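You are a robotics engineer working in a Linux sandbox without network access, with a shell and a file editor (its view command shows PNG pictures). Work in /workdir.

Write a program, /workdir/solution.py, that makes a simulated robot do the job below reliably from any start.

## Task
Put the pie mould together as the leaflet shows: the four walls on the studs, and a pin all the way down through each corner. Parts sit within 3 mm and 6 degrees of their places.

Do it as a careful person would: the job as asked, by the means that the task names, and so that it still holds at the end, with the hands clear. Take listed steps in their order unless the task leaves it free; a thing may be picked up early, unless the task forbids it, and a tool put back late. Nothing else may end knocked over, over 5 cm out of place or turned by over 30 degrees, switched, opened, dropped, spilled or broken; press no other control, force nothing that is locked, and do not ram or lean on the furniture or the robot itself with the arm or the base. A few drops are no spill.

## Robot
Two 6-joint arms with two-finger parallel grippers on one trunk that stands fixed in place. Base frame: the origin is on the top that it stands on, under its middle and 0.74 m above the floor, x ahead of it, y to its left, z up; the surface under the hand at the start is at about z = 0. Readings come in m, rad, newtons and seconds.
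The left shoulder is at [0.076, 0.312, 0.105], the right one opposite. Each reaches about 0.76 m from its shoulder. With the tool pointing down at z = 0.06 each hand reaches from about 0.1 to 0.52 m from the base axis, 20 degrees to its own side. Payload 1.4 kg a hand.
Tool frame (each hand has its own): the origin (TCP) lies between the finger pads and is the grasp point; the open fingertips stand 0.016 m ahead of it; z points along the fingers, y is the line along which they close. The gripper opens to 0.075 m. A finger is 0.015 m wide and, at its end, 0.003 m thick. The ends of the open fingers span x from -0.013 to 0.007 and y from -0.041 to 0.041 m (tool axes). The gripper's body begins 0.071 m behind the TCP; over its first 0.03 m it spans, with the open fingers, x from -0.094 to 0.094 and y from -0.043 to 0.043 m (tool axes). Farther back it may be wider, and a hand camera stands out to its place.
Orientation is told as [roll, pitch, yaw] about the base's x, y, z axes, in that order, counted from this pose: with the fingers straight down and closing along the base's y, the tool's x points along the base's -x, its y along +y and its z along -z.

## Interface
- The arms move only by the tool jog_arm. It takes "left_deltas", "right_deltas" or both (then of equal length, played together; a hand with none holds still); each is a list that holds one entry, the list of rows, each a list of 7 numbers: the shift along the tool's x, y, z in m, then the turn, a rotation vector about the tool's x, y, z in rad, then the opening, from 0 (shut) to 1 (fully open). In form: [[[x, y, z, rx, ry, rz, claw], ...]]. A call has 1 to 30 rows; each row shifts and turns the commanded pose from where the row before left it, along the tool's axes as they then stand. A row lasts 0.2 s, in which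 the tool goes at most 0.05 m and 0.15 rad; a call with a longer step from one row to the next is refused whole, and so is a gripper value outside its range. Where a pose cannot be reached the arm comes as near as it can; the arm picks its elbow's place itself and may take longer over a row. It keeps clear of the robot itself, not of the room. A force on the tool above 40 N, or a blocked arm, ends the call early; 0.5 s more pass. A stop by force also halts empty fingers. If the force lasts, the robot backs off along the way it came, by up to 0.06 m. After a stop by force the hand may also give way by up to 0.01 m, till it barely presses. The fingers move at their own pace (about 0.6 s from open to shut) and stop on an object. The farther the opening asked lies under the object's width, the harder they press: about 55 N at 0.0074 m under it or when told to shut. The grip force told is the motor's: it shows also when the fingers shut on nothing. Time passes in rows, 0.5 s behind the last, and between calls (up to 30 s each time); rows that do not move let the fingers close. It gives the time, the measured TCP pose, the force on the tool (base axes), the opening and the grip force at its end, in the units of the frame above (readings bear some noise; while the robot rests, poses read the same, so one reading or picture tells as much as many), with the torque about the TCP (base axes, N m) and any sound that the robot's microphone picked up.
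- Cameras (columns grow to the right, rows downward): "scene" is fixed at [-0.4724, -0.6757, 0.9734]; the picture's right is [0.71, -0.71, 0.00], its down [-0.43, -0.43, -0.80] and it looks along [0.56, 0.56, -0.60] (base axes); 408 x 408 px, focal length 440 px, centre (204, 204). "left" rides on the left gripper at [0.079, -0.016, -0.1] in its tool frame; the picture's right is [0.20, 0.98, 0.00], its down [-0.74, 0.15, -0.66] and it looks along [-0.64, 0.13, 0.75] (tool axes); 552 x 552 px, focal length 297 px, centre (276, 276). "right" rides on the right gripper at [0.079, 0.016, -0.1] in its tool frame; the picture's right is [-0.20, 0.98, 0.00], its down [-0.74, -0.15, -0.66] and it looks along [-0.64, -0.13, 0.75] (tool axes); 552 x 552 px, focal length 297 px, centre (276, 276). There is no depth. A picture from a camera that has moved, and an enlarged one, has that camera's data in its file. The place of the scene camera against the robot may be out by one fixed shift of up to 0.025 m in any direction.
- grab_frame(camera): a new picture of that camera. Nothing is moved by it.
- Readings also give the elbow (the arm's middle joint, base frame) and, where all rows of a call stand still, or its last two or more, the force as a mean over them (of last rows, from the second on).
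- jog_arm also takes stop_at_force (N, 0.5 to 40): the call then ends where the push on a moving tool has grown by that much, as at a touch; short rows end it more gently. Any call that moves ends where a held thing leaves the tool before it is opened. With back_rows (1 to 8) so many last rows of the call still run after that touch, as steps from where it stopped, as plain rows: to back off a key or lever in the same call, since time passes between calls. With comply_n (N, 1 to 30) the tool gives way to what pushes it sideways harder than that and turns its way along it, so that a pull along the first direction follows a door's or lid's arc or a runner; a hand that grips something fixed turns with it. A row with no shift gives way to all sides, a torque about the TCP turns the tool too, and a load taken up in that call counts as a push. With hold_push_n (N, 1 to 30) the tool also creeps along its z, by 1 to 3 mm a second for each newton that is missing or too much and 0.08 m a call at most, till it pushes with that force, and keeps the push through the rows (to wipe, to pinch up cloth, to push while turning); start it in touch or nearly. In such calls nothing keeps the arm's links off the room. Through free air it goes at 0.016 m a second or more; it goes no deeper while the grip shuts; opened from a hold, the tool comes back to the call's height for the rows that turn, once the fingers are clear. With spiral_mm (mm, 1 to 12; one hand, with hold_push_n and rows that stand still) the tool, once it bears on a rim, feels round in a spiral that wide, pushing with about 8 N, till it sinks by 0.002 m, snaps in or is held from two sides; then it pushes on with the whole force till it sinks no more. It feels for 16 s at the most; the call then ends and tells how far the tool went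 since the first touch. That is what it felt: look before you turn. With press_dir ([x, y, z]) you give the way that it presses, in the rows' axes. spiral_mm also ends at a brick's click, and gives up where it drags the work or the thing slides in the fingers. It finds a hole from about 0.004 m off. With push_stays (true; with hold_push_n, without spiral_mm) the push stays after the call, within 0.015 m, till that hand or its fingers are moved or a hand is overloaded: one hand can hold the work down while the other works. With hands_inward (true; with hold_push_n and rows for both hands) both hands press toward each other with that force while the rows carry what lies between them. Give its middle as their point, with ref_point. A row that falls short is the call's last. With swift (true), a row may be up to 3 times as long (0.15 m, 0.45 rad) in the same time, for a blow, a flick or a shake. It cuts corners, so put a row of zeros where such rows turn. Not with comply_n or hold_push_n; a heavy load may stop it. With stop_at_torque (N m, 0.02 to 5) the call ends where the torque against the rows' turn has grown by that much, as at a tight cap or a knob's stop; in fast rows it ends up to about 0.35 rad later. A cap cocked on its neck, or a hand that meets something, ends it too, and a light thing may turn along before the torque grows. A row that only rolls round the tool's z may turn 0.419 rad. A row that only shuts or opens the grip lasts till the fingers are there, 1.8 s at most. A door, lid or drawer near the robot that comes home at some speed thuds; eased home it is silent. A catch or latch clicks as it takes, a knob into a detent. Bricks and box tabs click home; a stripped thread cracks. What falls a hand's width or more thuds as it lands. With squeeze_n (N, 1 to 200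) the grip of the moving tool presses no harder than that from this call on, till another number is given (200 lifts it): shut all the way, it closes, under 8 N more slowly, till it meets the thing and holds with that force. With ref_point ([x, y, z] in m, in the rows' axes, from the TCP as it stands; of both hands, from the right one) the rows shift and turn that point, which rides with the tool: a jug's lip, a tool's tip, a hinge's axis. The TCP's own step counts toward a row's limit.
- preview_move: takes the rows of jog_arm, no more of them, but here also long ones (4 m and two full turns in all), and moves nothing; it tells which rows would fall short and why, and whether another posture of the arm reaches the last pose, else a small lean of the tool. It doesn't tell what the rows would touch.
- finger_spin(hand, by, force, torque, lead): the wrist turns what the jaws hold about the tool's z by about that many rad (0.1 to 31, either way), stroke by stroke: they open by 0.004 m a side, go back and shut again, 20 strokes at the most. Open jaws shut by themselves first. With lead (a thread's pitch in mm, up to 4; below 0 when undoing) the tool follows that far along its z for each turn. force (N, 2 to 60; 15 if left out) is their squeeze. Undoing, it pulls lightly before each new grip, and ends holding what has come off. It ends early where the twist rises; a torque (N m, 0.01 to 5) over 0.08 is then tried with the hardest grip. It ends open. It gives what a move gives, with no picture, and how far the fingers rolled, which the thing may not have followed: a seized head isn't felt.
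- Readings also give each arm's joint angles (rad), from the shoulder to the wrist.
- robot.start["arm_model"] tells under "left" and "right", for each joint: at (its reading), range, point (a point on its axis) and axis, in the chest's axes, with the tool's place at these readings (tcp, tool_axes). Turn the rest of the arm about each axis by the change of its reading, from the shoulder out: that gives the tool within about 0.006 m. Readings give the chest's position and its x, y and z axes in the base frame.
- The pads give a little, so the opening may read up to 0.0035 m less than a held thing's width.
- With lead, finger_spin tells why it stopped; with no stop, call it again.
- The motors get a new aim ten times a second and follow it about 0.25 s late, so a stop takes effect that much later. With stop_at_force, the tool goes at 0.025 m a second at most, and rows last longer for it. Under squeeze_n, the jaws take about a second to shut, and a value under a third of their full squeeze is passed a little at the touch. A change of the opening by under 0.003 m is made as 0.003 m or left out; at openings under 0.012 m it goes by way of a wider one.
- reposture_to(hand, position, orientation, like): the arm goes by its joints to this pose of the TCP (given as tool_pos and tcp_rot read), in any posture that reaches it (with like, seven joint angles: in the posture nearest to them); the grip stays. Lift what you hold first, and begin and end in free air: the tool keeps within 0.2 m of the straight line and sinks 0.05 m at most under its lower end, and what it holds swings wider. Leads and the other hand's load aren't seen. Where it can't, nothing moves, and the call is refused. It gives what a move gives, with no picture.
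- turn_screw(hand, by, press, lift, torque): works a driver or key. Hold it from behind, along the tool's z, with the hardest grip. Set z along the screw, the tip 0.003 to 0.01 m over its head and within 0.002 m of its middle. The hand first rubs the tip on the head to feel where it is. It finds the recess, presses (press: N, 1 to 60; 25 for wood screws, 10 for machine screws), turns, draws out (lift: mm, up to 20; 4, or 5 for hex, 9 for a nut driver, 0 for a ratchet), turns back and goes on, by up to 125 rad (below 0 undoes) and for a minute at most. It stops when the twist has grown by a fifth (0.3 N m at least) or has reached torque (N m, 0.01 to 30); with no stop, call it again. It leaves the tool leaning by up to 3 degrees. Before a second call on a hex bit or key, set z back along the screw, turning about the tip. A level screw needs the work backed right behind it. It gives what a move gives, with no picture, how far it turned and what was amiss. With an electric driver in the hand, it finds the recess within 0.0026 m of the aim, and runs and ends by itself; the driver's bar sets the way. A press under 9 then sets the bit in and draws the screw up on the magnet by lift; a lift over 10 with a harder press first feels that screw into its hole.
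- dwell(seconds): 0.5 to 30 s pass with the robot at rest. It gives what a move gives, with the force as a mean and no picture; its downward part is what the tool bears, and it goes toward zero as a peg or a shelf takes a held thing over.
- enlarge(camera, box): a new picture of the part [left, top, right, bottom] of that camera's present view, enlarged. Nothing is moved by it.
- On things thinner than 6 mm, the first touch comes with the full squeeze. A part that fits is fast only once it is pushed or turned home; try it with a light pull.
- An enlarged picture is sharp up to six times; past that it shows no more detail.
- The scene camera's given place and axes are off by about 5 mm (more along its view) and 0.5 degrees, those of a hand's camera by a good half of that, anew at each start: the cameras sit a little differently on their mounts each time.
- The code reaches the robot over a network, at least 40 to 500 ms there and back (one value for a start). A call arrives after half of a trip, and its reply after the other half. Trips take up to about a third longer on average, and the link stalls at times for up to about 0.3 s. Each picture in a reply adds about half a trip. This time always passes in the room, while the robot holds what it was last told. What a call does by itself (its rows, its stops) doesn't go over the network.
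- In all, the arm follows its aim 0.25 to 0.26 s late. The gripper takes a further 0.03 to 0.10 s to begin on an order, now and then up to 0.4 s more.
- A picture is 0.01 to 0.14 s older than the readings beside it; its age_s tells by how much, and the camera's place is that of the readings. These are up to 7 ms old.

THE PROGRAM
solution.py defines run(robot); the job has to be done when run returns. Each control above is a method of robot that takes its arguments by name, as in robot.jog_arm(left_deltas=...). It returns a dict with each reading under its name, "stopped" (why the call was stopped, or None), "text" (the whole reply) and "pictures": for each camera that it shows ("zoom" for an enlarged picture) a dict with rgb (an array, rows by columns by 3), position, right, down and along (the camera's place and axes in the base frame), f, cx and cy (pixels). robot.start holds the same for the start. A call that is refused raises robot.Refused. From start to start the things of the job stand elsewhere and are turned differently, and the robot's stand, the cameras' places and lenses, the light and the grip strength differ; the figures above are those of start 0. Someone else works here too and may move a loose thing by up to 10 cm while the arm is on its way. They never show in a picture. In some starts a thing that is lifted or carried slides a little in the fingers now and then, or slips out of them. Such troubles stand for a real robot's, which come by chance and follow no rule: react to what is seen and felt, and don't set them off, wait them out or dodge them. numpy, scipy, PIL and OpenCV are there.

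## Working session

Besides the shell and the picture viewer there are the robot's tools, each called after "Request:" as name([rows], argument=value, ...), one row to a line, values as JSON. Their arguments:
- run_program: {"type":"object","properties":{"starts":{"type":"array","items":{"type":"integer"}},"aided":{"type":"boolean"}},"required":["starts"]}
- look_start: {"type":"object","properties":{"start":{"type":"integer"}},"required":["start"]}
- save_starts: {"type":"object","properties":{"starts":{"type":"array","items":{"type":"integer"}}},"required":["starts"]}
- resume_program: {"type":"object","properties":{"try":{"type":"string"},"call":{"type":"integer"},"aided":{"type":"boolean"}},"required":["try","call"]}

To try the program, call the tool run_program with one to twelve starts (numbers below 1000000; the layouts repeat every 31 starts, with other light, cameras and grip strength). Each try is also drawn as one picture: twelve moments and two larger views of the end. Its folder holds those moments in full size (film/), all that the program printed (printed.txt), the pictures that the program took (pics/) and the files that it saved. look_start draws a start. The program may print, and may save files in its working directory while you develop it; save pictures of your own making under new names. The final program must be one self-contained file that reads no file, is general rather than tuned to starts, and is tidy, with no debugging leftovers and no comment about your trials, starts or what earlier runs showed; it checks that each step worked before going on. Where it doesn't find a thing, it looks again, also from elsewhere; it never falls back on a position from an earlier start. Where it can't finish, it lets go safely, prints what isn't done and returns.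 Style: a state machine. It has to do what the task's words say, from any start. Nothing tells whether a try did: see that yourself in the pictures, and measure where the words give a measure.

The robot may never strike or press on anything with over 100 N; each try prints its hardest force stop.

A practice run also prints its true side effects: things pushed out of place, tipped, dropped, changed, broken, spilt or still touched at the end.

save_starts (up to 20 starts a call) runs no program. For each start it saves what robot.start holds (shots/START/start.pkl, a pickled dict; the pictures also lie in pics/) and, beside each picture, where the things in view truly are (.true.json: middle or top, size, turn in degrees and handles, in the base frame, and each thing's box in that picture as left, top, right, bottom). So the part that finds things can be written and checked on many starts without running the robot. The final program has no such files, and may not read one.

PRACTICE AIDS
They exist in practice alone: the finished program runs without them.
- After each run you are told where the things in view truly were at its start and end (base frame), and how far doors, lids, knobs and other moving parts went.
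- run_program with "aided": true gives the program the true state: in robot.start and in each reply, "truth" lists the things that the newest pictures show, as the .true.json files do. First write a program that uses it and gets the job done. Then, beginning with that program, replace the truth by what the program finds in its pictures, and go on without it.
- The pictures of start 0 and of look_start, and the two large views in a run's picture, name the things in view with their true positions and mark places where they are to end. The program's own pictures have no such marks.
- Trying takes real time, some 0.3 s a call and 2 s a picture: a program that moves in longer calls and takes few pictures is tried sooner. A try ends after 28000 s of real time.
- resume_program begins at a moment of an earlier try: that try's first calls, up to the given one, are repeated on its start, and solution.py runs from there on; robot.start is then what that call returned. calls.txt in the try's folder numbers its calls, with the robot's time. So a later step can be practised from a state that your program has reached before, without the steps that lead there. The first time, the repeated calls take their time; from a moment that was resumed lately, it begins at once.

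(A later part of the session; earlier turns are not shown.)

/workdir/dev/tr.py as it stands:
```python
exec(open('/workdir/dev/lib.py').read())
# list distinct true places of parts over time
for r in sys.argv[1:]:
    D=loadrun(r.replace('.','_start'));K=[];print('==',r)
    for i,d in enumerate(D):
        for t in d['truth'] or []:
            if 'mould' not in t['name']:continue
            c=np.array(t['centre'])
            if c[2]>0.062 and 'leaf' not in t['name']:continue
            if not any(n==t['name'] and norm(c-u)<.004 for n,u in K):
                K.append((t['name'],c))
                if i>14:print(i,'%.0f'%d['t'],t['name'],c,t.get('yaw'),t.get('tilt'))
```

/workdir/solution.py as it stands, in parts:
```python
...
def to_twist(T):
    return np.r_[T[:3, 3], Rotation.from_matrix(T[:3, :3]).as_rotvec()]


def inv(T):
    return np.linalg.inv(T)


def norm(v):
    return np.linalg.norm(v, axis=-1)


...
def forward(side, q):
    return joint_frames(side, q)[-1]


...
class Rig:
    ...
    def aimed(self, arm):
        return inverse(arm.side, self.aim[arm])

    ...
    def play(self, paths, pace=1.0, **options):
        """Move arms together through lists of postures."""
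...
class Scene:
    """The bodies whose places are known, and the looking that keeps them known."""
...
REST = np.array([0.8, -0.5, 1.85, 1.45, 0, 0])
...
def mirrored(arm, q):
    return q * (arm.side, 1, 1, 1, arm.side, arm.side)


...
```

```bash
cd /workdir; grep -nE "FETCH|HAND_OVER|SET_ASIDE|PRINT|LINE_UP|SURVEY" runs/018_start49/log.txt | cut -c1-120 | head -9; awk '/LINE_UP/{n++} n==2' runs/018_start49/log.txt | head -50 | cut -c1-150
```

```text
1:   0.0 SURVEY
14:  30.2 FETCH long7 left slot 0 cost 0.3 grip[0.0 0.4 52.2 180.0 0.0 0.0] 0.034
25:  73.0 LINE_UP long7 left slot 0 cost 0.3 grip[0.0 0.4 52.2 180.0 0.0 0.0] 0.034
72: 122.8 FETCH long4 right slot 1 cost 1.5 grip[4.1 0.4 52.5 178.5 0.0 -23.5] 0.034
86: 150.2 LINE_UP long4 right slot 1 cost 1.5 grip[4.1 0.4 52.5 178.5 0.0 -23.5] 0.034
118: 180.3 FETCH short6 left slot 0 cost 0.5 grip[4.1 0.4 52.5 178.5 0.0 -23.5] 0.034
133: 204.5 LINE_UP short6 left slot 0 cost 0.5 grip[4.1 0.4 52.5 178.5 0.0 -23.5] 0.034
158: 237.1 PRINT Setback in line_up: the mould floor is not where it should be.
162: 243.4 LINE_UP short6 left slot 0 cost 0.5 grip[4.1 0.4 52.5 178.5 0.0 -23.5] 0.034
 150.2 LINE_UP long4 right slot 1 cost 1.5 grip[4.1 0.4 52.5 178.5 0.0 -23.5] 0.034
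 150.2    route r 1 [0.76 0.24 1.54 1.21 0.04 0.22]
 154.7    v32 r x1.0 floor0 q0.72 n210 d[-1.1 0.6 1.7 -0.1 -0.1 0.1] 
 154.7    v32 r x1.0 long4 q0.64 n58 d[-0.1 0.1 -0.6 -0.0 0.1 0.2] hold[-1.3 -0.9 -0.5 -0.2 -1.5 -0.1]
 157.4    glide r miss [-2.3 -2.6 -4.2] 1.2deg F [ 1. -0. -1.]
 158.6    glide r miss [-1.9 -2.1 -2.5] 0.9deg F [ 0. -1. -2.]
 159.8    glide r miss [-0.9 -1.3 -3.6] 0.5deg F [ 3.  2. -1.]
 161.0    glide r miss [-0.7 -1.6 -1.6] 0.5deg F [ 1.  0. -2.]
 162.2    glide r miss [ 0.1 -0.5 -2. ] 0.3deg F [ 0.  1. -2.]
 162.2    route l 1 [-0.49 -0.33  2.12  0.74  0.68  0.96]
 168.4    v33 l x2.5 floor0 q0.64 n271 d[-1.1 -0.8 1.0 -0.1 0.5 -0.3] 
 168.4    v33 l x2.5 long4 q0.69 n124 d[2.6 0.6 -0.2 0.3 -1.2 -0.3] hold[0.2 -1.3 -0.6 0.2 -0.3 0.2]
 168.4    v34 r x1.0 floor0 q0.66 n168 d[-0.4 -0.1 -0.3 0.2 -0.2 0.0] 
 168.4    v34 r x1.0 long4 q0.80 n58 d[-0.4 -0.6 -0.1 -0.2 -0.2 0.1] hold[-0.1 -1.1 -0.2 0.1 -0.2 0.1]
 171.2    glide r miss [-2.3 -1.6 -2.6] 0.7deg F [-0. -1. -3.]
 172.4    glide r miss [-0.1  0.  -0.2] 0.2deg F [-1. -1. -3.]
 172.4    v35 l x2.5 floor0 q0.66 n264 d[-0.1 0.1 0.2 -0.0 0.2 -0.2] 
 172.4    v35 l x2.5 long4 q0.66 n124 d[-0.1 0.2 -0.1 0.0 0.2 -0.1] hold[-0.1 -1.1 -0.1 0.1 -0.5 0.1]
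 172.4    v36 r x1.0 floor0 q0.64 n165 d[-0.3 0.1 0.0 0.2 -0.1 0.1] 
 172.4    v36 r x1.0 long4 q0.77 n58 d[0.1 -0.3 -0.1 -0.1 -0.0 0.1] hold[0.0 -1.0 -0.1 0.0 -0.5 0.1]
 172.4 LOWER
 175.7    glide r miss [-0.3 -0.8  3. ] 0.1deg F [-0.  1.  0.]
 175.7    v37 l x2.5 floor0 q0.62 n296 d[-0.2 0.2 0.2 -0.0 0.2 -0.3] 
 175.7    v37 l x2.5 long4 q0.70 n113 d[0.5 0.1 0.2 0.2 -0.2 -0.1] hold[0.2 -1.0 -0.3 0.0 -0.4 0.1]
 175.7    v38 r x1.0 floor0 q0.69 n176 d[0.0 -0.1 -0.3 0.1 -0.1 0.1] 
 175.7    v38 r x1.0 long4 q0.82 n58 d[0.0 -0.1 0.0 -0.1 -0.1 0.0] hold[0.1 -1.0 -0.1 -0.0 -0.3 0.1]
 175.7    berth long4 1 1.2 0.5 0.1 0.1 -0.1 0.1
 178.1    grip r 0.02 -> 0.0196 0.1
 180.3    glide r miss [2.1 1.4 3.9] 1.0deg F [4. 4. 3.]
 180.3 CHECK
 180.3    v39 l x1.9 floor0 q0.57 n400 d[0.1 -0.2 -0.1 0.0 0.0 0.1] 
 180.3    sits v39 long4 True q0.72 n119 d[1.1 0.4 0.2 0.3 0.1 0.3] spin 180
 180.3 FETCH short6 left slot 0 cost 0.5 grip[4.1 0.4 52.5 178.5 0.0 -23.5] 0.034
 180.3    route r 1 [-0.8  -0.5   1.85  1.45 -0.   -0.  ]
 185.0    route l 1 [-0.46  0.1   1.76  1.34 -0.14 -0.39]
 189.3    v40 l x1.5 short6 q0.69 n230 d[2.7 1.4 1.7 0.3 -0.6 -0.0] 
 189.3   grasp left short6 grip[4.1 0.4 52.5 178.5 0.0 -23.5] 0.034 up
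 189.3    route l 1 [-0.38 -0.36  2.14  1.2   0.23  1.11]
 193.4    v41 l x1.0 short6 q0.74 n219 d[-2.1 -1.4 -0.1 -0.0 0.7 0.1] 
 195.2    glide l miss [ 0.8  1.8 -1. ] 0.4deg F [-0.  0. -0.]
 196.4    glide l miss [ 1.   1.  -0.7] 0.3deg F [1. 0. 1.]
 197.6    glide l miss [ 0.   0.2 -0.7] 0.1deg F [ 0. -0.  1.]
 199.9    glide l miss [-0.4 -0.7 -1.5] 0.4deg F [-2.  1. -1.]
 201.1    glide l miss [ 0.3 -0.4 -0.9] 0.3deg F [ 0.  0. -0.]
 202.3    grip l 0 -> 0.0024 53.2
 204.5    glide l miss [-1.7  1.3 -3.5] 0.5deg F [ 0. -0. -1.]
 204.5    v42 l x1.0 short6 q0.81 n135 d[0.1 0.6 0.4 -0.1 0.1 -0.3] hold[0.1 -0.5 -0.4 -0.0 -0.0 0.2]
```

```bash
cd /workdir && sed -n '25,72p' runs/018_start49/log.txt | cut -c1-130 | grep -v "glide"; python dev/tr.py 018.49 | head -12
```

```text
  73.0 LINE_UP long7 left slot 0 cost 0.3 grip[0.0 0.4 52.2 180.0 0.0 0.0] 0.034
  73.0    route l 2 [-1.13  0.31  1.44  1.34  0.    1.46]
  85.6    v17 l x1.0 floor0 q0.86 n168 d[0.1 1.2 2.0 0.0 -0.3 0.2] 
  85.6    v17 l x1.0 long7 q0.73 n143 d[0.1 0.2 0.9 0.2 -0.5 -0.1] hold[0.3 -0.4 -0.7 -0.0 -0.0 0.3]
  92.9    route r 1 [-0.01 -0.26  2.06  1.43 -0.83 -1.84]
  99.5    v18 r x3.0 floor0 q0.64 n275 d[-0.5 0.2 0.5 0.1 -0.2 0.0] 
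  99.5    v18 r x3.0 long7 q0.62 n173 d[-0.7 -0.2 1.4 -0.0 -0.9 -0.1] hold[-0.6 -0.5 -1.4 -0.1 0.8 0.3]
  99.5    v19 l x1.0 floor0 q0.85 n151 d[-0.3 -0.3 0.9 -0.0 -0.0 0.0] 
  99.5    v19 l x1.0 long7 q0.77 n143 d[0.3 0.1 -0.3 0.1 0.0 -0.0] hold[-0.5 -0.6 -1.6 -0.2 0.9 0.3]
 105.7    v20 r x3.0 floor0 q0.63 n275 d[-0.1 -0.1 0.1 0.0 -0.0 0.0] 
 105.7    v20 r x3.0 long7 q0.61 n173 d[-1.6 -0.2 -0.0 0.2 0.1 -0.2] hold[-1.5 -0.5 -1.4 -0.2 0.7 0.4]
 105.7    v21 l x1.0 floor0 q0.86 n151 d[0.7 -0.1 0.3 0.1 -0.0 0.1] 
 105.7    v21 l x1.0 long7 q0.79 n143 d[0.6 0.1 -0.1 0.0 -0.2 0.0] hold[-0.9 -0.5 -1.3 -0.1 1.1 0.3]
 112.0    v22 r x3.0 floor0 q0.65 n277 d[0.0 -0.0 0.1 0.0 -0.0 0.0] 
 112.0    v22 r x3.0 long7 q0.60 n171 d[0.1 -0.2 -0.0 0.1 0.2 0.0] hold[-0.7 -0.5 -1.3 -0.1 0.9 0.3]
 112.0    v23 l x1.0 floor0 q0.85 n161 d[-0.3 0.1 0.4 0.1 -0.0 -0.0] 
 112.0    v23 l x1.0 long7 q0.79 n143 d[0.2 0.0 -0.1 0.1 0.1 0.0] hold[-0.6 -0.5 -1.4 -0.1 0.8 0.3]
 114.4    v24 r x3.0 floor0 q0.62 n277 d[0.0 -0.0 -0.0 -0.0 0.0 0.0] 
 114.4    v24 r x3.0 long7 q0.60 n170 d[0.0 -0.0 0.1 0.1 0.0 0.1] hold[-0.6 -0.5 -1.5 -0.1 0.8 0.3]
 114.4    v25 l x1.0 floor0 q0.85 n160 d[-0.4 -0.3 0.3 0.1 -0.0 -0.0] 
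 114.4    v25 l x1.0 long7 q0.79 n143 d[0.1 0.0 -0.2 0.0 0.1 0.0] hold[-0.5 -0.5 -1.4 -0.1 0.8 0.3]
 114.4 LOWER
 118.0    v26 r x3.0 floor0 q0.63 n239 d[0.1 0.0 -0.2 -0.1 -0.0 -0.0] 
 118.0    v26 r x3.0 long7 q0.63 n132 d[-0.4 0.1 0.1 0.1 -0.0 -0.1] hold[-0.8 -0.5 -1.5 -0.1 0.8 0.3]
 118.0    v27 l x1.0 floor0 q0.83 n148 d[0.2 -0.0 -0.0 0.2 -0.0 -0.0] 
 118.0    v27 l x1.0 long7 q0.74 n104 d[-0.0 -0.0 -0.1 0.0 0.2 0.0] hold[-0.5 -0.5 -1.5 -0.1 0.7 0.3]
 118.0    berth long7 0 0.4 0.0 -0.1 -0.0 -0.0 0.1
 120.5    grip l 0.02 -> 0.0196 0.1
 122.8 CHECK
 122.8    v28 r x2.3 floor0 q0.54 n306 d[0.1 0.0 -0.0 -0.1 0.1 0.0] 
 122.8    sits v28 long7 True q0.59 n131 d[1.0 1.9 -0.4 1.7 -0.2 -0.2] spin 0
 122.8 FETCH long4 right slot 1 cost 1.5 grip[4.1 0.4 52.5 178.5 0.0 -23.5] 0.034
== 018.49
18 100 long mould wall [0.252 0.011 0.054] -149.0 1
26 118 long mould wall [0.254 0.011 0.037] -148.0 0
33 168 long mould wall [ 0.298 -0.067  0.052] 31.0 2
35 172 long mould wall [ 0.3   -0.065  0.055] 32.0 0
37 176 long mould wall [ 0.299 -0.065  0.037] 32.0 0
47 237 short mould wall [ 0.189 -0.084  0.049] -59.0 2
64 343 long mould wall [0.258 0.005 0.038] -148.0 12
65 362 short mould wall [0.19  0.037 0.031] -74.0 0
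```

```bash
cd /workdir && sed -n '133,260p' runs/018_start49/log.txt | cut -c1-135 | grep -v "RECOVER" | head -105
```

```text
 204.5 LINE_UP short6 left slot 0 cost 0.5 grip[4.1 0.4 52.5 178.5 0.0 -23.5] 0.034
 204.5    route l 2 [-1.26  0.4   1.25  1.17 -0.05 -0.22]
 209.5    v43 l x1.0 floor0 q0.66 n520 d[-0.6 -0.5 0.9 -0.1 0.2 0.1] 
 209.5    v43 l x1.0 short6 q0.77 n135 d[0.3 -0.1 0.2 -0.1 -0.1 0.1] hold[0.2 -0.5 -0.4 -0.1 -0.0 0.2]
 212.4    glide l miss [ 0.4  2.8 -5.5] 0.8deg F [-0.  1. -1.]
 213.6    glide l miss [ 0.   2.4 -4.4] 0.6deg F [ 0.  2. -2.]
 214.8    glide l miss [ 0.1  1.7 -3. ] 0.6deg F [ 0. -0. -1.]
 216.0    glide l miss [ 0.6  0.7 -2.2] 0.3deg F [ 1. -0. -1.]
 217.2    glide l miss [ 0.4  0.6 -1.9] 0.3deg F [-0.  1. -3.]
 217.2    route r 2 [ 0.99 -1.28  2.55  1.08 -0.1  -0.95]
 224.4    v44 r x2.4 floor0 q0.14 n368 UNSEEN d[2.9 3.4 7.6 0.6 -0.7 -0.0] 
 224.4    v44 r x2.4 short6 q0.19 n203 UNSEEN d[-1.0 -1.5 2.4 -0.6 0.4 0.1] hold[0.2 -0.5 -0.4 -0.1 -0.0 0.2]
 224.4    route r 1 [ 1.25 -0.9   2.1   1.46  0.16 -1.17]
 229.5    v45 r x1.0 floor0 q0.60 n506 d[-4.4 -13.1 -11.5 -2.2 1.1 -0.3] 
 229.5    v45 r x1.0 short6 q0.61 n177 d[-8.9 1.6 -11.5 0.0 0.9 -0.0] hold[-4.5 -2.1 13.0 -0.0 -1.0 0.2]
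 229.5    v46 l x1.7 floor0 q0.29 n289 UNSEEN d[3.0 2.3 0.9 0.0 -0.0 0.5] 
 229.5    v46 l x1.7 short6 q0.59 n136 d[6.2 -1.7 9.4 0.0 -0.8 -0.1] hold[-1.4 -0.4 2.4 -0.0 -0.2 0.2]
 233.5    glide l miss [-2.3  3.5  3.3] 0.9deg F [-0. -1.  3.]
 234.7    glide l miss [-2.2  3.7  3.2] 0.6deg F [0. 1. 2.]
 235.9    glide l miss [-2.1  3.7  3.2] 0.6deg F [0. 2. 2.]
 237.1    glide l miss [-1.8  3.7  3.1] 0.6deg F [-0.  3.  2.]
 237.1    v47 r x3.2 floor0 q0.37 n335 UNSEEN d[1.8 0.3 1.9 0.5 0.1 0.0] 
 237.1    v47 r x3.2 short6 q0.66 n232 d[-8.6 4.4 -4.5 0.9 1.6 -0.5] hold[-7.2 -3.9 8.5 1.0 -1.7 0.5]
 237.1    v48 l x1.6 floor0 q0.19 n273 UNSEEN d[-0.8 -0.6 -1.6 0.9 -0.2 0.0] 
 237.1    v48 l x1.6 short6 q0.24 n140 UNSEEN d[2.5 -2.4 -1.7 -0.4 -1.6 0.8] hold[-7.2 -3.9 8.5 1.0 -1.7 0.5]
 237.1 PRINT Setback in line_up: the mould floor is not where it should be.
 243.4    glide l miss [ 1.4 -4.  -5.9] 0.8deg F [-0.  2. -2.]
 243.4    v49 l x1.4 short6 q0.71 n135 d[10.5 0.4 6.3 -0.1 -1.8 -0.2] hold[-0.4 -0.4 1.1 -0.0 0.1 0.2]
 243.4 LINE_UP short6 left slot 0 cost 0.5 grip[4.1 0.4 52.5 178.5 0.0 -23.5] 0.034
 243.4    route l 1 [-1.25  0.38  1.33  1.08 -0.03 -0.22]
 244.9    v50 l x1.0 floor0 q0.33 n488 UNSEEN d[2.7 3.7 0.6 0.5 -0.5 -0.8] 
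 244.9    v50 l x1.0 short6 q0.78 n135 d[0.6 0.1 0.7 -0.0 -0.0 0.1] hold[-0.1 -0.4 0.5 -0.1 0.1 0.2]
 248.5    glide l miss [0.3 2.3 1. ] 0.4deg F [-1.  3. -1.]
 249.7    glide l miss [0.  2.5 4.7] 0.1deg F [ 1. -1.  3.]
 250.9    glide l miss [ 1.9 -0.7  4.2] 0.8deg F [-1.  3.  2.]
 252.1    glide l miss [ 0.7 -1.   4.2] 0.8deg F [1. 1. 2.]
 253.3    glide l miss [ 0.8 -0.9  3.9] 0.8deg F [-0.  4.  2.]
 253.3    route r 1 [ 1.16 -1.1   2.29  1.28  0.05 -0.92]
 256.8    v51 r x2.6 floor0 q0.32 n368 UNSEEN d[1.8 -5.8 2.5 -0.7 -0.6 -0.1] 
 256.8    v51 r x2.6 short6 q0.70 n244 d[-15.0 1.1 -7.1 0.3 3.5 -0.7] hold[-9.6 -1.2 10.7 0.5 -3.4 0.8]
 256.8    v52 l x1.7 floor0 q0.19 n214 UNSEEN d[1.8 3.8 2.1 0.8 -0.1 0.0] 
 256.8    v52 l x1.7 short6 q0.77 n135 d[14.6 -1.0 8.2 -0.6 -3.4 0.5] hold[0.1 -0.5 -0.0 -0.3 0.0 0.4]
 261.8    glide l miss [-2.5 -1.8 20.9] 2.1deg F [-0. -1. 13.]
 263.0    glide l miss [-2.  -1.9 20.4] 2.2deg F [-2.  2. 15.]
 264.2    glide l miss [-2.  -2.  19.8] 2.2deg F [-3.  6. 15.]
 265.4    glide l miss [-1.8 -2.4 19.6] 2.2deg F [-2.  5. 18.]
 265.4    v53 r x2.7 floor0 q0.36 n430 UNSEEN d[-2.7 -4.3 -1.6 -0.7 0.2 0.3] 
 265.4    v53 r x2.7 short6 q0.54 n243 d[-11.6 4.4 -10.9 1.0 3.0 0.2] hold[-5.7 -4.0 12.9 0.7 -3.0 0.0]
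 265.4    v54 l x1.6 floor0 q0.20 n250 UNSEEN d[3.5 5.0 0.9 1.1 -0.4 0.1] 
 265.4    v54 l x1.6 short6 q0.14 n151 UNSEEN d[-3.2 0.5 1.2 -0.4 1.4 0.5] hold[-5.7 -4.0 12.9 0.7 -3.0 0.0]
 265.4 PRINT Setback in line_up: the mould floor is not where it should be.
 272.1    glide l miss [  1.8   0.1 -38.7] 4.5deg F [-1.  2. -3.]
 272.1    v55 l x1.4 short6 q0.75 n135 d[11.0 0.3 10.9 -0.1 -2.9 -0.2] hold[0.2 -0.4 0.1 -0.1 -0.0 0.2]
 272.1 LINE_UP short6 left slot 0 cost 0.5 grip[4.1 0.4 52.5 178.5 0.0 -23.5] 0.034
 272.1    route l 1 [-1.25  0.38  1.32  1.08 -0.03 -0.22]
 273.7    v56 l x1.0 floor0 q0.31 n481 UNSEEN d[2.8 3.9 1.9 0.5 -0.3 -0.9] 
 273.7    v56 l x1.0 short6 q0.76 n135 d[-0.0 0.0 0.0 0.0 0.0 0.0] hold[0.2 -0.5 0.1 -0.1 -0.0 0.2]
 277.2    glide l miss [0.4 0.  0.9] 0.5deg F [0. 2. 1.]
 278.4    glide l miss [-0.   0.1  4.6] 0.6deg F [-1.  4.  1.]
 279.6    glide l miss [0.2 0.1 4.5] 0.6deg F [-2.  5.  1.]
 280.8    glide l miss [0.2 0.1 4.5] 0.6deg F [0. 2. 3.]
 282.0    glide l miss [0.2 0.  4.5] 0.6deg F [0. 0. 4.]
 282.0    route r 1 [ 1.63 -1.05  2.8   0.77  0.54 -1.23]
 285.8    v57 r x1.9 floor0 q0.12 n411 UNSEEN d[-0.1 -0.4 -0.3 -0.2 0.3 -0.2] 
 285.8    v57 r x1.9 short6 q0.12 n224 UNSEEN d[-1.7 -3.7 3.8 -0.9 0.8 -0.4] hold[0.2 -0.5 0.1 -0.1 -0.0 0.2]
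 285.8 PRINT Setback in line_up: the right arm has no free way.
 292.8    glide l miss [  0.3   1.1 -10.2] 1.4deg F [ 1. -2.  1.]
 292.8    v58 l x1.0 short6 q0.76 n135 d[-0.0 0.4 0.1 -0.1 0.1 -0.1] hold[0.2 -0.4 0.1 -0.1 -0.1 0.1]
 292.8 LINE_UP short6 left slot 0 cost 0.5 grip[4.1 0.4 52.5 178.5 0.0 -23.5] 0.034
 292.8    route l 1 [-1.25  0.38  1.32  1.08 -0.03 -0.21]
 294.3    v59 l x1.0 floor0 q0.32 n480 UNSEEN d[3.9 3.8 1.6 0.6 -0.4 -0.7] 
 294.3    v59 l x1.0 short6 q0.77 n135 d[0.1 -0.0 0.1 -0.1 0.0 -0.0] hold[0.2 -0.4 -0.1 -0.1 -0.1 0.2]
 297.8    glide l miss [0.7 1.8 1.5] 0.4deg F [-0.  0.  3.]
 299.0    glide l miss [-0.1  2.1  5.2] 0.2deg F [-1.  3.  1.]
 300.2    glide l miss [ 1.4 -1.4  4.7] 1.1deg F [-2.  1.  1.]
 301.4    glide l miss [ 1.2 -1.6  4.6] 1.0deg F [0. 1. 2.]
 302.6    glide l miss [ 0.5 -1.9  4.9] 1.0deg F [ 0. -1.  6.]
 302.6    route r 2 [ 0.46 -1.21  2.57  1.13 -0.54 -1.35]
 307.7    v60 r x2.4 floor0 q0.42 n380 d[-0.0 6.0 4.1 1.1 -0.1 0.2] 
 307.7    v60 r x2.4 short6 q0.62 n185 d[-7.6 1.2 -10.1 0.9 1.7 -0.4] hold[-2.9 -0.7 11.4 0.9 -1.8 0.3]
 307.7    v61 l x1.7 floor0 q0.26 n228 UNSEEN d[1.5 1.8 1.4 0.6 0.1 0.2] 
 307.7    v61 l x1.7 short6 q0.75 n135 d[6.8 -1.1 9.9 -1.0 -1.6 0.2] hold[0.1 -0.4 0.2 -0.2 -0.2 0.3]
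 312.4    glide l miss [-1.7 -3.9 20.5] 2.5deg F [-1.  3. 10.]
 313.6    glide l miss [-1.4 -4.2 20.1] 2.6deg F [-3.  6. 12.]
 314.9    glide l miss [-1.4 -4.6 19.5] 2.7deg F [-3.  6. 14.]
 316.1    glide l miss [-1.2 -5.  19.2] 2.8deg F [-2.  6. 18.]
 316.1    v62 r x2.4 floor0 q0.33 n387 UNSEEN d[-0.9 3.5 0.6 0.2 0.0 0.7] 
 316.1    v62 r x2.4 short6 q0.63 n183 d[-3.7 2.4 -7.9 0.9 1.8 0.4] hold[0.0 -2.0 8.4 0.7 -2.0 -0.4]
 316.1    v63 l x1.6 floor0 q0.25 n233 UNSEEN d[-0.2 0.6 1.1 -0.3 -0.2 -0.1] 
 316.1    v63 l x1.6 short6 q0.75 n135 d[3.6 -2.3 7.9 -0.9 -1.8 -0.4] hold[0.1 -0.4 0.2 -0.1 -0.2 0.3]
 316.1 PRINT Setback in line_up: the mould floor is not where it should be.
 322.1    glide l miss [  1.5   3.8 -41.4] 5.6deg F [-0.  2. -3.]
 322.1 SET_ASIDE short6 left slot 0 cost 0.5 grip[4.1 0.4 52.5 178.5 0.0 -23.5] 0.034
 322.1    route l 2 [-1.11  0.01  1.76  1.06  0.05  0.16]
 336.9    route r 2 [ 0.32 -0.31  2.25  0.82 -0.97  0.66]
 342.8    v64 r x2.2 short6 q0.74 n227 d[-1.2 0.5 -1.1 -0.3 0.0 -0.4] hold[-0.6 -0.2 1.1 -0.2 -0.1 0.4]
 345.6    glide l miss [-1.   2.4 -4.8] 0.8deg F [-1.  1. -2.]
 346.9    glide l miss [-0.2  1.3 -2.4] 0.5deg F [-0. -1.  0.]
 348.1    glide l miss [ 0.6  0.5 -2.5] 0.2deg F [-0. -2.  2.]
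 349.3    glide l miss [ 0.1  0.6 -1.8] 0.3deg F [-0. -1. -1.]
 351.1    glide l miss [-1.   1.2  8.5] 0.3deg F [-1.  2.  4.]
 352.3    grip l 0.023 -> 0.0236 0.1
 354.5    glide l miss [ 0.3 -1.6  0.5] 0.5deg F [ 1. -2.  2.]
 354.5 FETCH short6 left slot 0 cost 0.5 grip[11.1 0.4 52.5 178.5 0.0 -23.5] 0.034
 354.5    route r 1 [-0.8  -0.5   1.85  1.45 -0.   -0.  ]
```

```bash
cd /workdir && sed -n '260,330p' runs/018_start49/log.txt | cut -c1-135 | grep -v "RECOVER" | head -34; echo; awk '/FETCH short/{n++} n>=2' runs/018_start58/log.txt | cut -c1-150 | grep -v RECOVER | head -60 | tail -48
```

```text
 385.2    glide l miss [ 1.8 -0.9  4. ] 1.1deg F [-2.  2.  2.]
 386.4    glide l miss [ 1.5 -1.2  4. ] 1.0deg F [0. 1. 3.]
 387.6    glide l miss [ 1.6 -1.3  4.1] 1.0deg F [ 1. -0.  4.]
 387.6    route r 2 [ 1.17 -1.14  2.41  1.15  0.05 -0.86]
 395.3    v69 r x2.4 floor0 q0.09 n444 UNSEEN d[-3.3 3.7 -3.3 0.4 0.4 0.5] 
 395.3    v69 r x2.4 short6 q0.14 n231 UNSEEN d[0.7 2.2 -0.3 0.5 0.4 0.4] hold[0.4 -0.3 -0.3 -0.1 0.2 0.2]
 395.3    route r 3 [ 2.05 -0.71  2.44  1.39  0.94  1.41]
 401.5 PRINT Setback in line_up: right hand out of reach, approached as far as the arm can.
 404.1    glide l miss [ -0.3   2.4 -11. ] 2.1deg F [-1.  1. -5.]
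 404.1    v70 l x1.4 short6 q0.76 n120 d[-0.1 0.3 0.2 -0.1 0.3 -0.1] hold[0.5 -0.3 -0.4 -0.0 -0.0 0.1]
 404.1 LINE_UP short6 left slot 0 cost 0.5 grip[11.1 0.4 52.5 178.5 0.0 -23.5] 0.034
 404.1 PRINT Setback in line_up: the right arm has no free way.
 404.1    v71 l x1.4 short6 q0.75 n121 d[0.1 0.3 0.1 -0.0 0.0 -0.1] hold[0.6 -0.3 -0.5 0.0 -0.1 0.1]
 404.1 LINE_UP short6 left slot 0 cost 0.5 grip[11.1 0.4 52.5 178.5 0.0 -23.5] 0.034
 404.1 PRINT Setback in line_up: the right arm has no free way.
 404.1    v72 l x1.3 short6 q0.76 n121 d[0.1 0.3 0.0 -0.1 -0.0 -0.1] hold[0.6 -0.3 -0.5 -0.0 -0.0 0.1]
 404.1 LINE_UP short6 left slot 0 cost 0.5 grip[11.1 0.4 52.5 178.5 0.0 -23.5] 0.034
 404.1 PRINT Setback in line_up: the right arm has no free way.
 404.1 SET_ASIDE short6 left slot 0 cost 0.5 grip[11.1 0.4 52.5 178.5 0.0 -23.5] 0.034
 404.1    route l 1 [-1.05 -0.11  1.88  1.06  0.03  0.09]
 416.6 PRINT Setback in set_aside: the right arm has no free way.
 416.6 SET_ASIDE short6 left slot 0 cost 0.5 grip[11.1 0.4 52.5 178.5 0.0 -23.5] 0.034
 416.6    route l 1 [-1.06 -0.02  1.79  1.06 -0.06 -0.28]
 426.2 PRINT Setback in set_aside: the right arm has no free way.
 426.2 SET_ASIDE short6 left slot 0 cost 0.5 grip[11.1 0.4 52.5 178.5 0.0 -23.5] 0.034
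 426.2    route l 1 [-1.01 -0.15  1.91  1.06  0.   -0.03]
 435.6 PRINT Setback in set_aside: the right arm has no free way.
 435.6 SET_ASIDE short6 left slot 0 cost 0.5 grip[11.1 0.4 52.5 178.5 0.0 -23.5] 0.034
 435.6    route l 1 [-1.03 -0.03  1.8   1.06  0.05  0.14]
 447.6 PRINT Setback in set_aside: the right arm has no free way.
 447.6 SET_ASIDE short6 left slot 0 cost 0.5 grip[11.1 0.4 52.5 178.5 0.0 -23.5] 0.034
 454.5    glide l miss [-0.7  2.   4.7] 0.5deg F [0. 1. 5.]
 455.7    grip l 0.023 -> 0.0236 0.0
 457.9    glide l miss [ 0.3  0.9 -1.8] 0.2deg F [-0.  1.  0.]

 347.0 PRINT Setback in fetch: right hand out of reach, approached as far as the arm can.
 347.0 FETCH short7 right slot 1 cost 14.7 grip[14.0 13.8 31.1 0.0 127.3 -127.3] 0.075
 347.0    route r 1 [-1.34 -0.6   2.42  1.39 -0.58 -1.68]
 355.7    v61 r x1.4 short7 q0.78 n295 d[-0.6 0.3 0.1 -0.2 0.1 -0.1] 
 355.7   grasp right short7 grip[7.0 13.8 31.1 0.0 127.3 -127.3] 0.075 gnd
 355.7    route r 2 [-1.04 -0.36  2.36  1.19  0.01  0.58]
 365.9    v62 r x1.0 short7 q0.75 n174 d[1.0 0.2 -1.0 0.4 -0.2 0.3] 
 368.0    glide r miss [-0.8  0.2 -0.8] 0.2deg F [ 0.  1. -1.]
 368.9 PRINT Setback in fetch: right hand out of reach, approached as far as the arm can.
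 371.3    glide r miss [-0.1  1.  -0.9] 0.5deg F [1. 0. 1.]
 371.3 FETCH short7 right slot 1 cost 14.6 grip[7.0 13.8 31.1 0.0 127.3 -127.3] 0.075
 371.3    route r 2 [-1.21 -0.44  2.34  1.47 -0.49 -1.96]
 381.3    v63 r x1.4 short7 q0.79 n266 d[-0.7 0.2 0.2 -0.2 0.0 -0.2] 
 381.3   grasp right short7 grip[14.0 13.8 31.1 0.0 127.3 -127.3] 0.075 gnd
 381.3    route r 2 [-1.06 -0.34  2.35  1.18  0.01  0.56]
 392.4    v64 r x1.0 short7 q0.75 n171 d[0.5 0.1 -1.2 0.3 0.0 0.3] 
 394.6    glide r miss [ 0.1  1.3 -2. ] 0.6deg F [ 1. -1.  0.]
 395.9    glide r miss [ 0.1  0.1 -0. ] 0.3deg F [ 2. -2.  1.]
 397.3 PRINT Setback in fetch: right hand out of reach, approached as far as the arm can.
 399.6    glide r miss [-0.   0.3 -1.5] 0.1deg F [-1.  0.  0.]
 399.6 FETCH short7 right slot 1 cost 14.7 grip[14.0 13.8 31.1 0.0 127.3 -127.3] 0.075
 399.6    route r 2 [-1.62  0.04  2.14  1.46 -0.54 -0.94]
 410.5    v65 r x1.6 short7 q0.81 n295 d[0.5 1.8 -0.5 -0.2 -0.2 0.1] 
 410.5   grasp right short7 grip[-14.0 10.8 31.1 90.0 0.0 0.0] 0.075 gnd
 410.5    route r 1 [-0.42 -0.7   2.53  1.36  0.01 -1.93]
 420.3    STOP stopped in row 11 (right hand): the arm was blocked (arm near the robot's body); the commanded pose is now the measured one
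 420.3 PRINT Setback in fetch: stopped in row 11 (right hand): the arm was blocked (arm near the robot's body); the commanded pose is now the measured
 420.3 FETCH short7 right slot 1 cost 14.7 grip[-14.0 10.8 31.1 90.0 0.0 0.0] 0.075
 420.3    route r 1 [-0.9  -0.73  2.41  1.33 -0.34 -1.39]
 430.6 PRINT Setback in fetch: right hand out of reach, approached as far as the arm can.
 430.6 FETCH short7 right slot 1 cost 14.6 grip[7.0 13.8 31.1 0.0 127.3 -127.3] 0.075
 430.6    route r 1 [-1.01 -0.36  2.29  1.45 -0.36 -1.83]
 438.2    v66 r x1.5 short7 q0.76 n253 d[-0.9 -0.2 0.2 -0.1 0.1 -0.2] 
 438.2   grasp right short7 grip[14.0 13.8 31.1 0.0 127.3 -127.3] 0.075 gnd
 438.2    route r 2 [-1.06 -0.34  2.35  1.18  0.01  0.56]
 450.6    v67 r x1.0 short7 q0.75 n174 d[0.8 -0.2 -0.5 0.2 -0.2 0.2] 
 452.7    glide r miss [0.5 0.9 0.2] 0.5deg F [-1.  0.  0.]
 454.2 PRINT Setback in fetch: right hand out of reach, approached as far as the arm can.
 456.5    glide r miss [ 0.2  0.5 -2.1] 0.2deg F [-1.  1.  1.]
 456.5 FETCH short7 right slot 1 cost 14.6 grip[7.0 13.8 31.1 0.0 127.3 -127.3] 0.075
 456.5    route r 2 [-1.24 -0.57  2.44  1.37 -0.38 -1.78]
 465.4 PRINT Setback in fetch: right hand out of reach, approached as far as the arm can.
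 465.4 FETCH short7 right slot 1 cost 14.6 grip[7.0 13.8 31.1 0.0 127.3 -127.3] 0.075
 465.4    route r 1 [-1.48 -0.23  2.28  1.43 -0.53 -1.43]
 471.9    v68 r x1.7 short7 q0.77 n288 d[-0.4 0.8 0.2 -0.2 -0.2 -0.1] 
 471.9   grasp right short7 grip[7.0 13.8 31.1 0.0 127.3 -127.3] 0.075 gnd
 471.9    route r 2 [-1.04 -0.36  2.36  1.19  0.02  0.59]
 479.8    v69 r x1.0 short7 q0.76 n172 d[0.7 -0.2 -0.1 0.2 -0.1 0.2] 
```

```bash
cd /workdir && grep -ln preview dev/* runs/*/solution.py | head; grep -h -i -A6 "preview" runs/00[1-5]*/printed.txt | cut -c1-400 | head -30; grep -n "reach" runs/018_start58/calls.txt | head -3 | cut -c1-300; sed -n '100,104p' runs/018_start58/calls.txt | cut -c1-300
```

```text
runs/004_start9/solution.py
100 195.5 s jog_arm
101 195.7 s enlarge
102 202.4 s jog_arm
103 206.8 s jog_arm
104 207.0 s enlarge
```

```bash
cd /workdir && cat > tmp/probe_prev.py <<'E'

def run(robot):
    import pickle
    sc=Scene(robot);rig=sc.rig;rng=np.random.default_rng(1);out=[]
    rig.play({arm:[arm.q-(0,.3,0,0,0,0),mirrored(arm,REST)] for arm in rig.arms})
    for k in range(900):
        arm=rig.arms[k%2]
        for _ in range(1000):
            q=rng.uniform((-2,-1.3,1.7,-.3,-1.1,-2),(2,.6,3.0,1.5,1.1,2))
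            T=forward(arm.side,q)
            if T[2,3]>0 and T[2,2]<0 and (norm(T[:2,3]-(.06,.3*arm.side))<.2 or norm(T[:2,3])<.18):break
        qs=np.linspace(rig.aimed(arm),q,17);Ts=forward(arm.side,qs)
        rows=[[*to_twist(s).tolist(),1.0 if k%4<2 else 0.0] for s in inv(Ts[:-1])@Ts[1:]]
        try:r=robot.preview_move(**{arm.name+'_deltas':[rows]});r={a:b for a,b in r.items() if a!='pictures'}
        except robot.Refused as e:r={'text':'REFUSED '+str(e)}
        out.append((arm.side,qs,rows[0][6],r))
    pickle.dump(out,open('prev.pkl','wb'))
E
cat src/[a-z]_*.py tmp/probe_prev.py > solution.py; grep -v "^The pie" tmp/mockA/out.txt | uniq -c | grep -v " sim " | head
```

```text
      1 Setback in line_up: the left arm has no free way.
      4 Setback in line_up: the right arm cannot reach that far.
     25 Setback in choose: no hand can get at the short wall.
      1 Not in place: 1 of 2 short walls, 4 of 4 pins
      4 Setback in line_up: the left arm cannot reach that far.
```

Request:
run_program(starts=[27], aided=true)

```text
start 27: the program ran to its end; ended at 207 s after 901 calls; force stops 0; side effects: none; picture: runs/019_start27/film.png
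truly, at the start (base frame, m): mould floor middle [0.392, -0.058, 0.009], turned 173.0 degrees; long mould wall middle [0.353, 0.274, 0.043], turned -92.0 degrees; short mould wall middle [0.223, 0.156, 0.022], turned 2.0 degrees; mould pin middle [0.264, 0.313, 0.051], turned -92.0 degrees; mould pin middle [0.225, 0.364, 0.051], turned -92.0 degrees; long mould wall middle [0.423, -0.246, 0.043], turned 147.0 degrees; dark mould parts board middle [0.331, -0.337, 0.021], turned -95.0 degrees; pale mould parts board middle [0.302, 0.276, 0.021], turned -92.0 degrees; mould leaflet middle [0.632, 0.248, 0.133], turned -89.0 degrees; blue gift box right back ear middle [0.44, 0.308, -0.31], turned to 0.0 degrees (shut 90.0, open 0.0); blue gift box right lid wing middle [0.45, 0.22, -0.31], turned to 0.0 degrees (shut 90.0, open 0.0); blue gift box right wall top middle [0.395, 0.395, -0.31], turned to 0.0 degrees (shut 90.0, open 0.0); blue gift box right inner wall middle [0.361, 0.395, -0.31], turned to 0.0 degrees (shut 90.0, open 0.0); blue gift box right outer wall middle [0.43, 0.395, -0.31], turned to -0.0 degrees (shut 90.0, open 0.0); quince paste pack middle [0.23, 0.33, -0.291], turned 174.0 degrees; almond sweet box middle [0.23, 0.243, -0.291], turned -177.0 degrees
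truly, at the end (base frame, m): mould floor middle [0.392, -0.058, 0.009], turned 173.0 degrees; long mould wall middle [0.353, 0.274, 0.043], turned -92.0 degrees; short mould wall middle [0.223, 0.156, 0.022], turned 2.0 degrees; mould pin middle [0.264, 0.313, 0.051], turned -92.0 degrees; mould pin middle [0.225, 0.364, 0.051], turned -92.0 degrees; long mould wall middle [0.423, -0.246, 0.043], turned 147.0 degrees; short mould wall middle [0.14, -0.397, 0.01], turned 88.0 degrees; mould pin middle [0.288, -0.367, 0.051], turned -95.0 degrees; mould pin middle [0.243, -0.413, 0.051], turned -95.0 degrees; dark mould parts board middle [0.331, -0.337, 0.021], turned -95.0 degrees; pale mould parts board middle [0.302, 0.276, 0.021], turned -92.0 degrees; press leaflet middle [0.135, -0.419, -0.179], turned 180.0 degrees
truly, parts that move: blue gift box right back ear turns from 90 (shut) to 0 (open) degrees: 0 at the start, 0 to 0 on the way, 0 at the end; blue gift box right lid wing turns from 90 (shut) to 0 (open) degrees: 0 at the start, 0 to 0 on the way, 0 at the end; blue gift box right wall top turns from 90 (shut) to 0 (open) degrees: 0 at the start, 0 to 0 on the way, 0 at the end; blue gift box right inner wall turns from 90 (shut) to 0 (open) degrees: 0 at the start, 0 to 0 on the way, 0 at the end; blue gift box right outer wall turns from 90 (shut) to 0 (open) degrees: -0 at the start, -0 to -0 on the way, -0 at the end
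```

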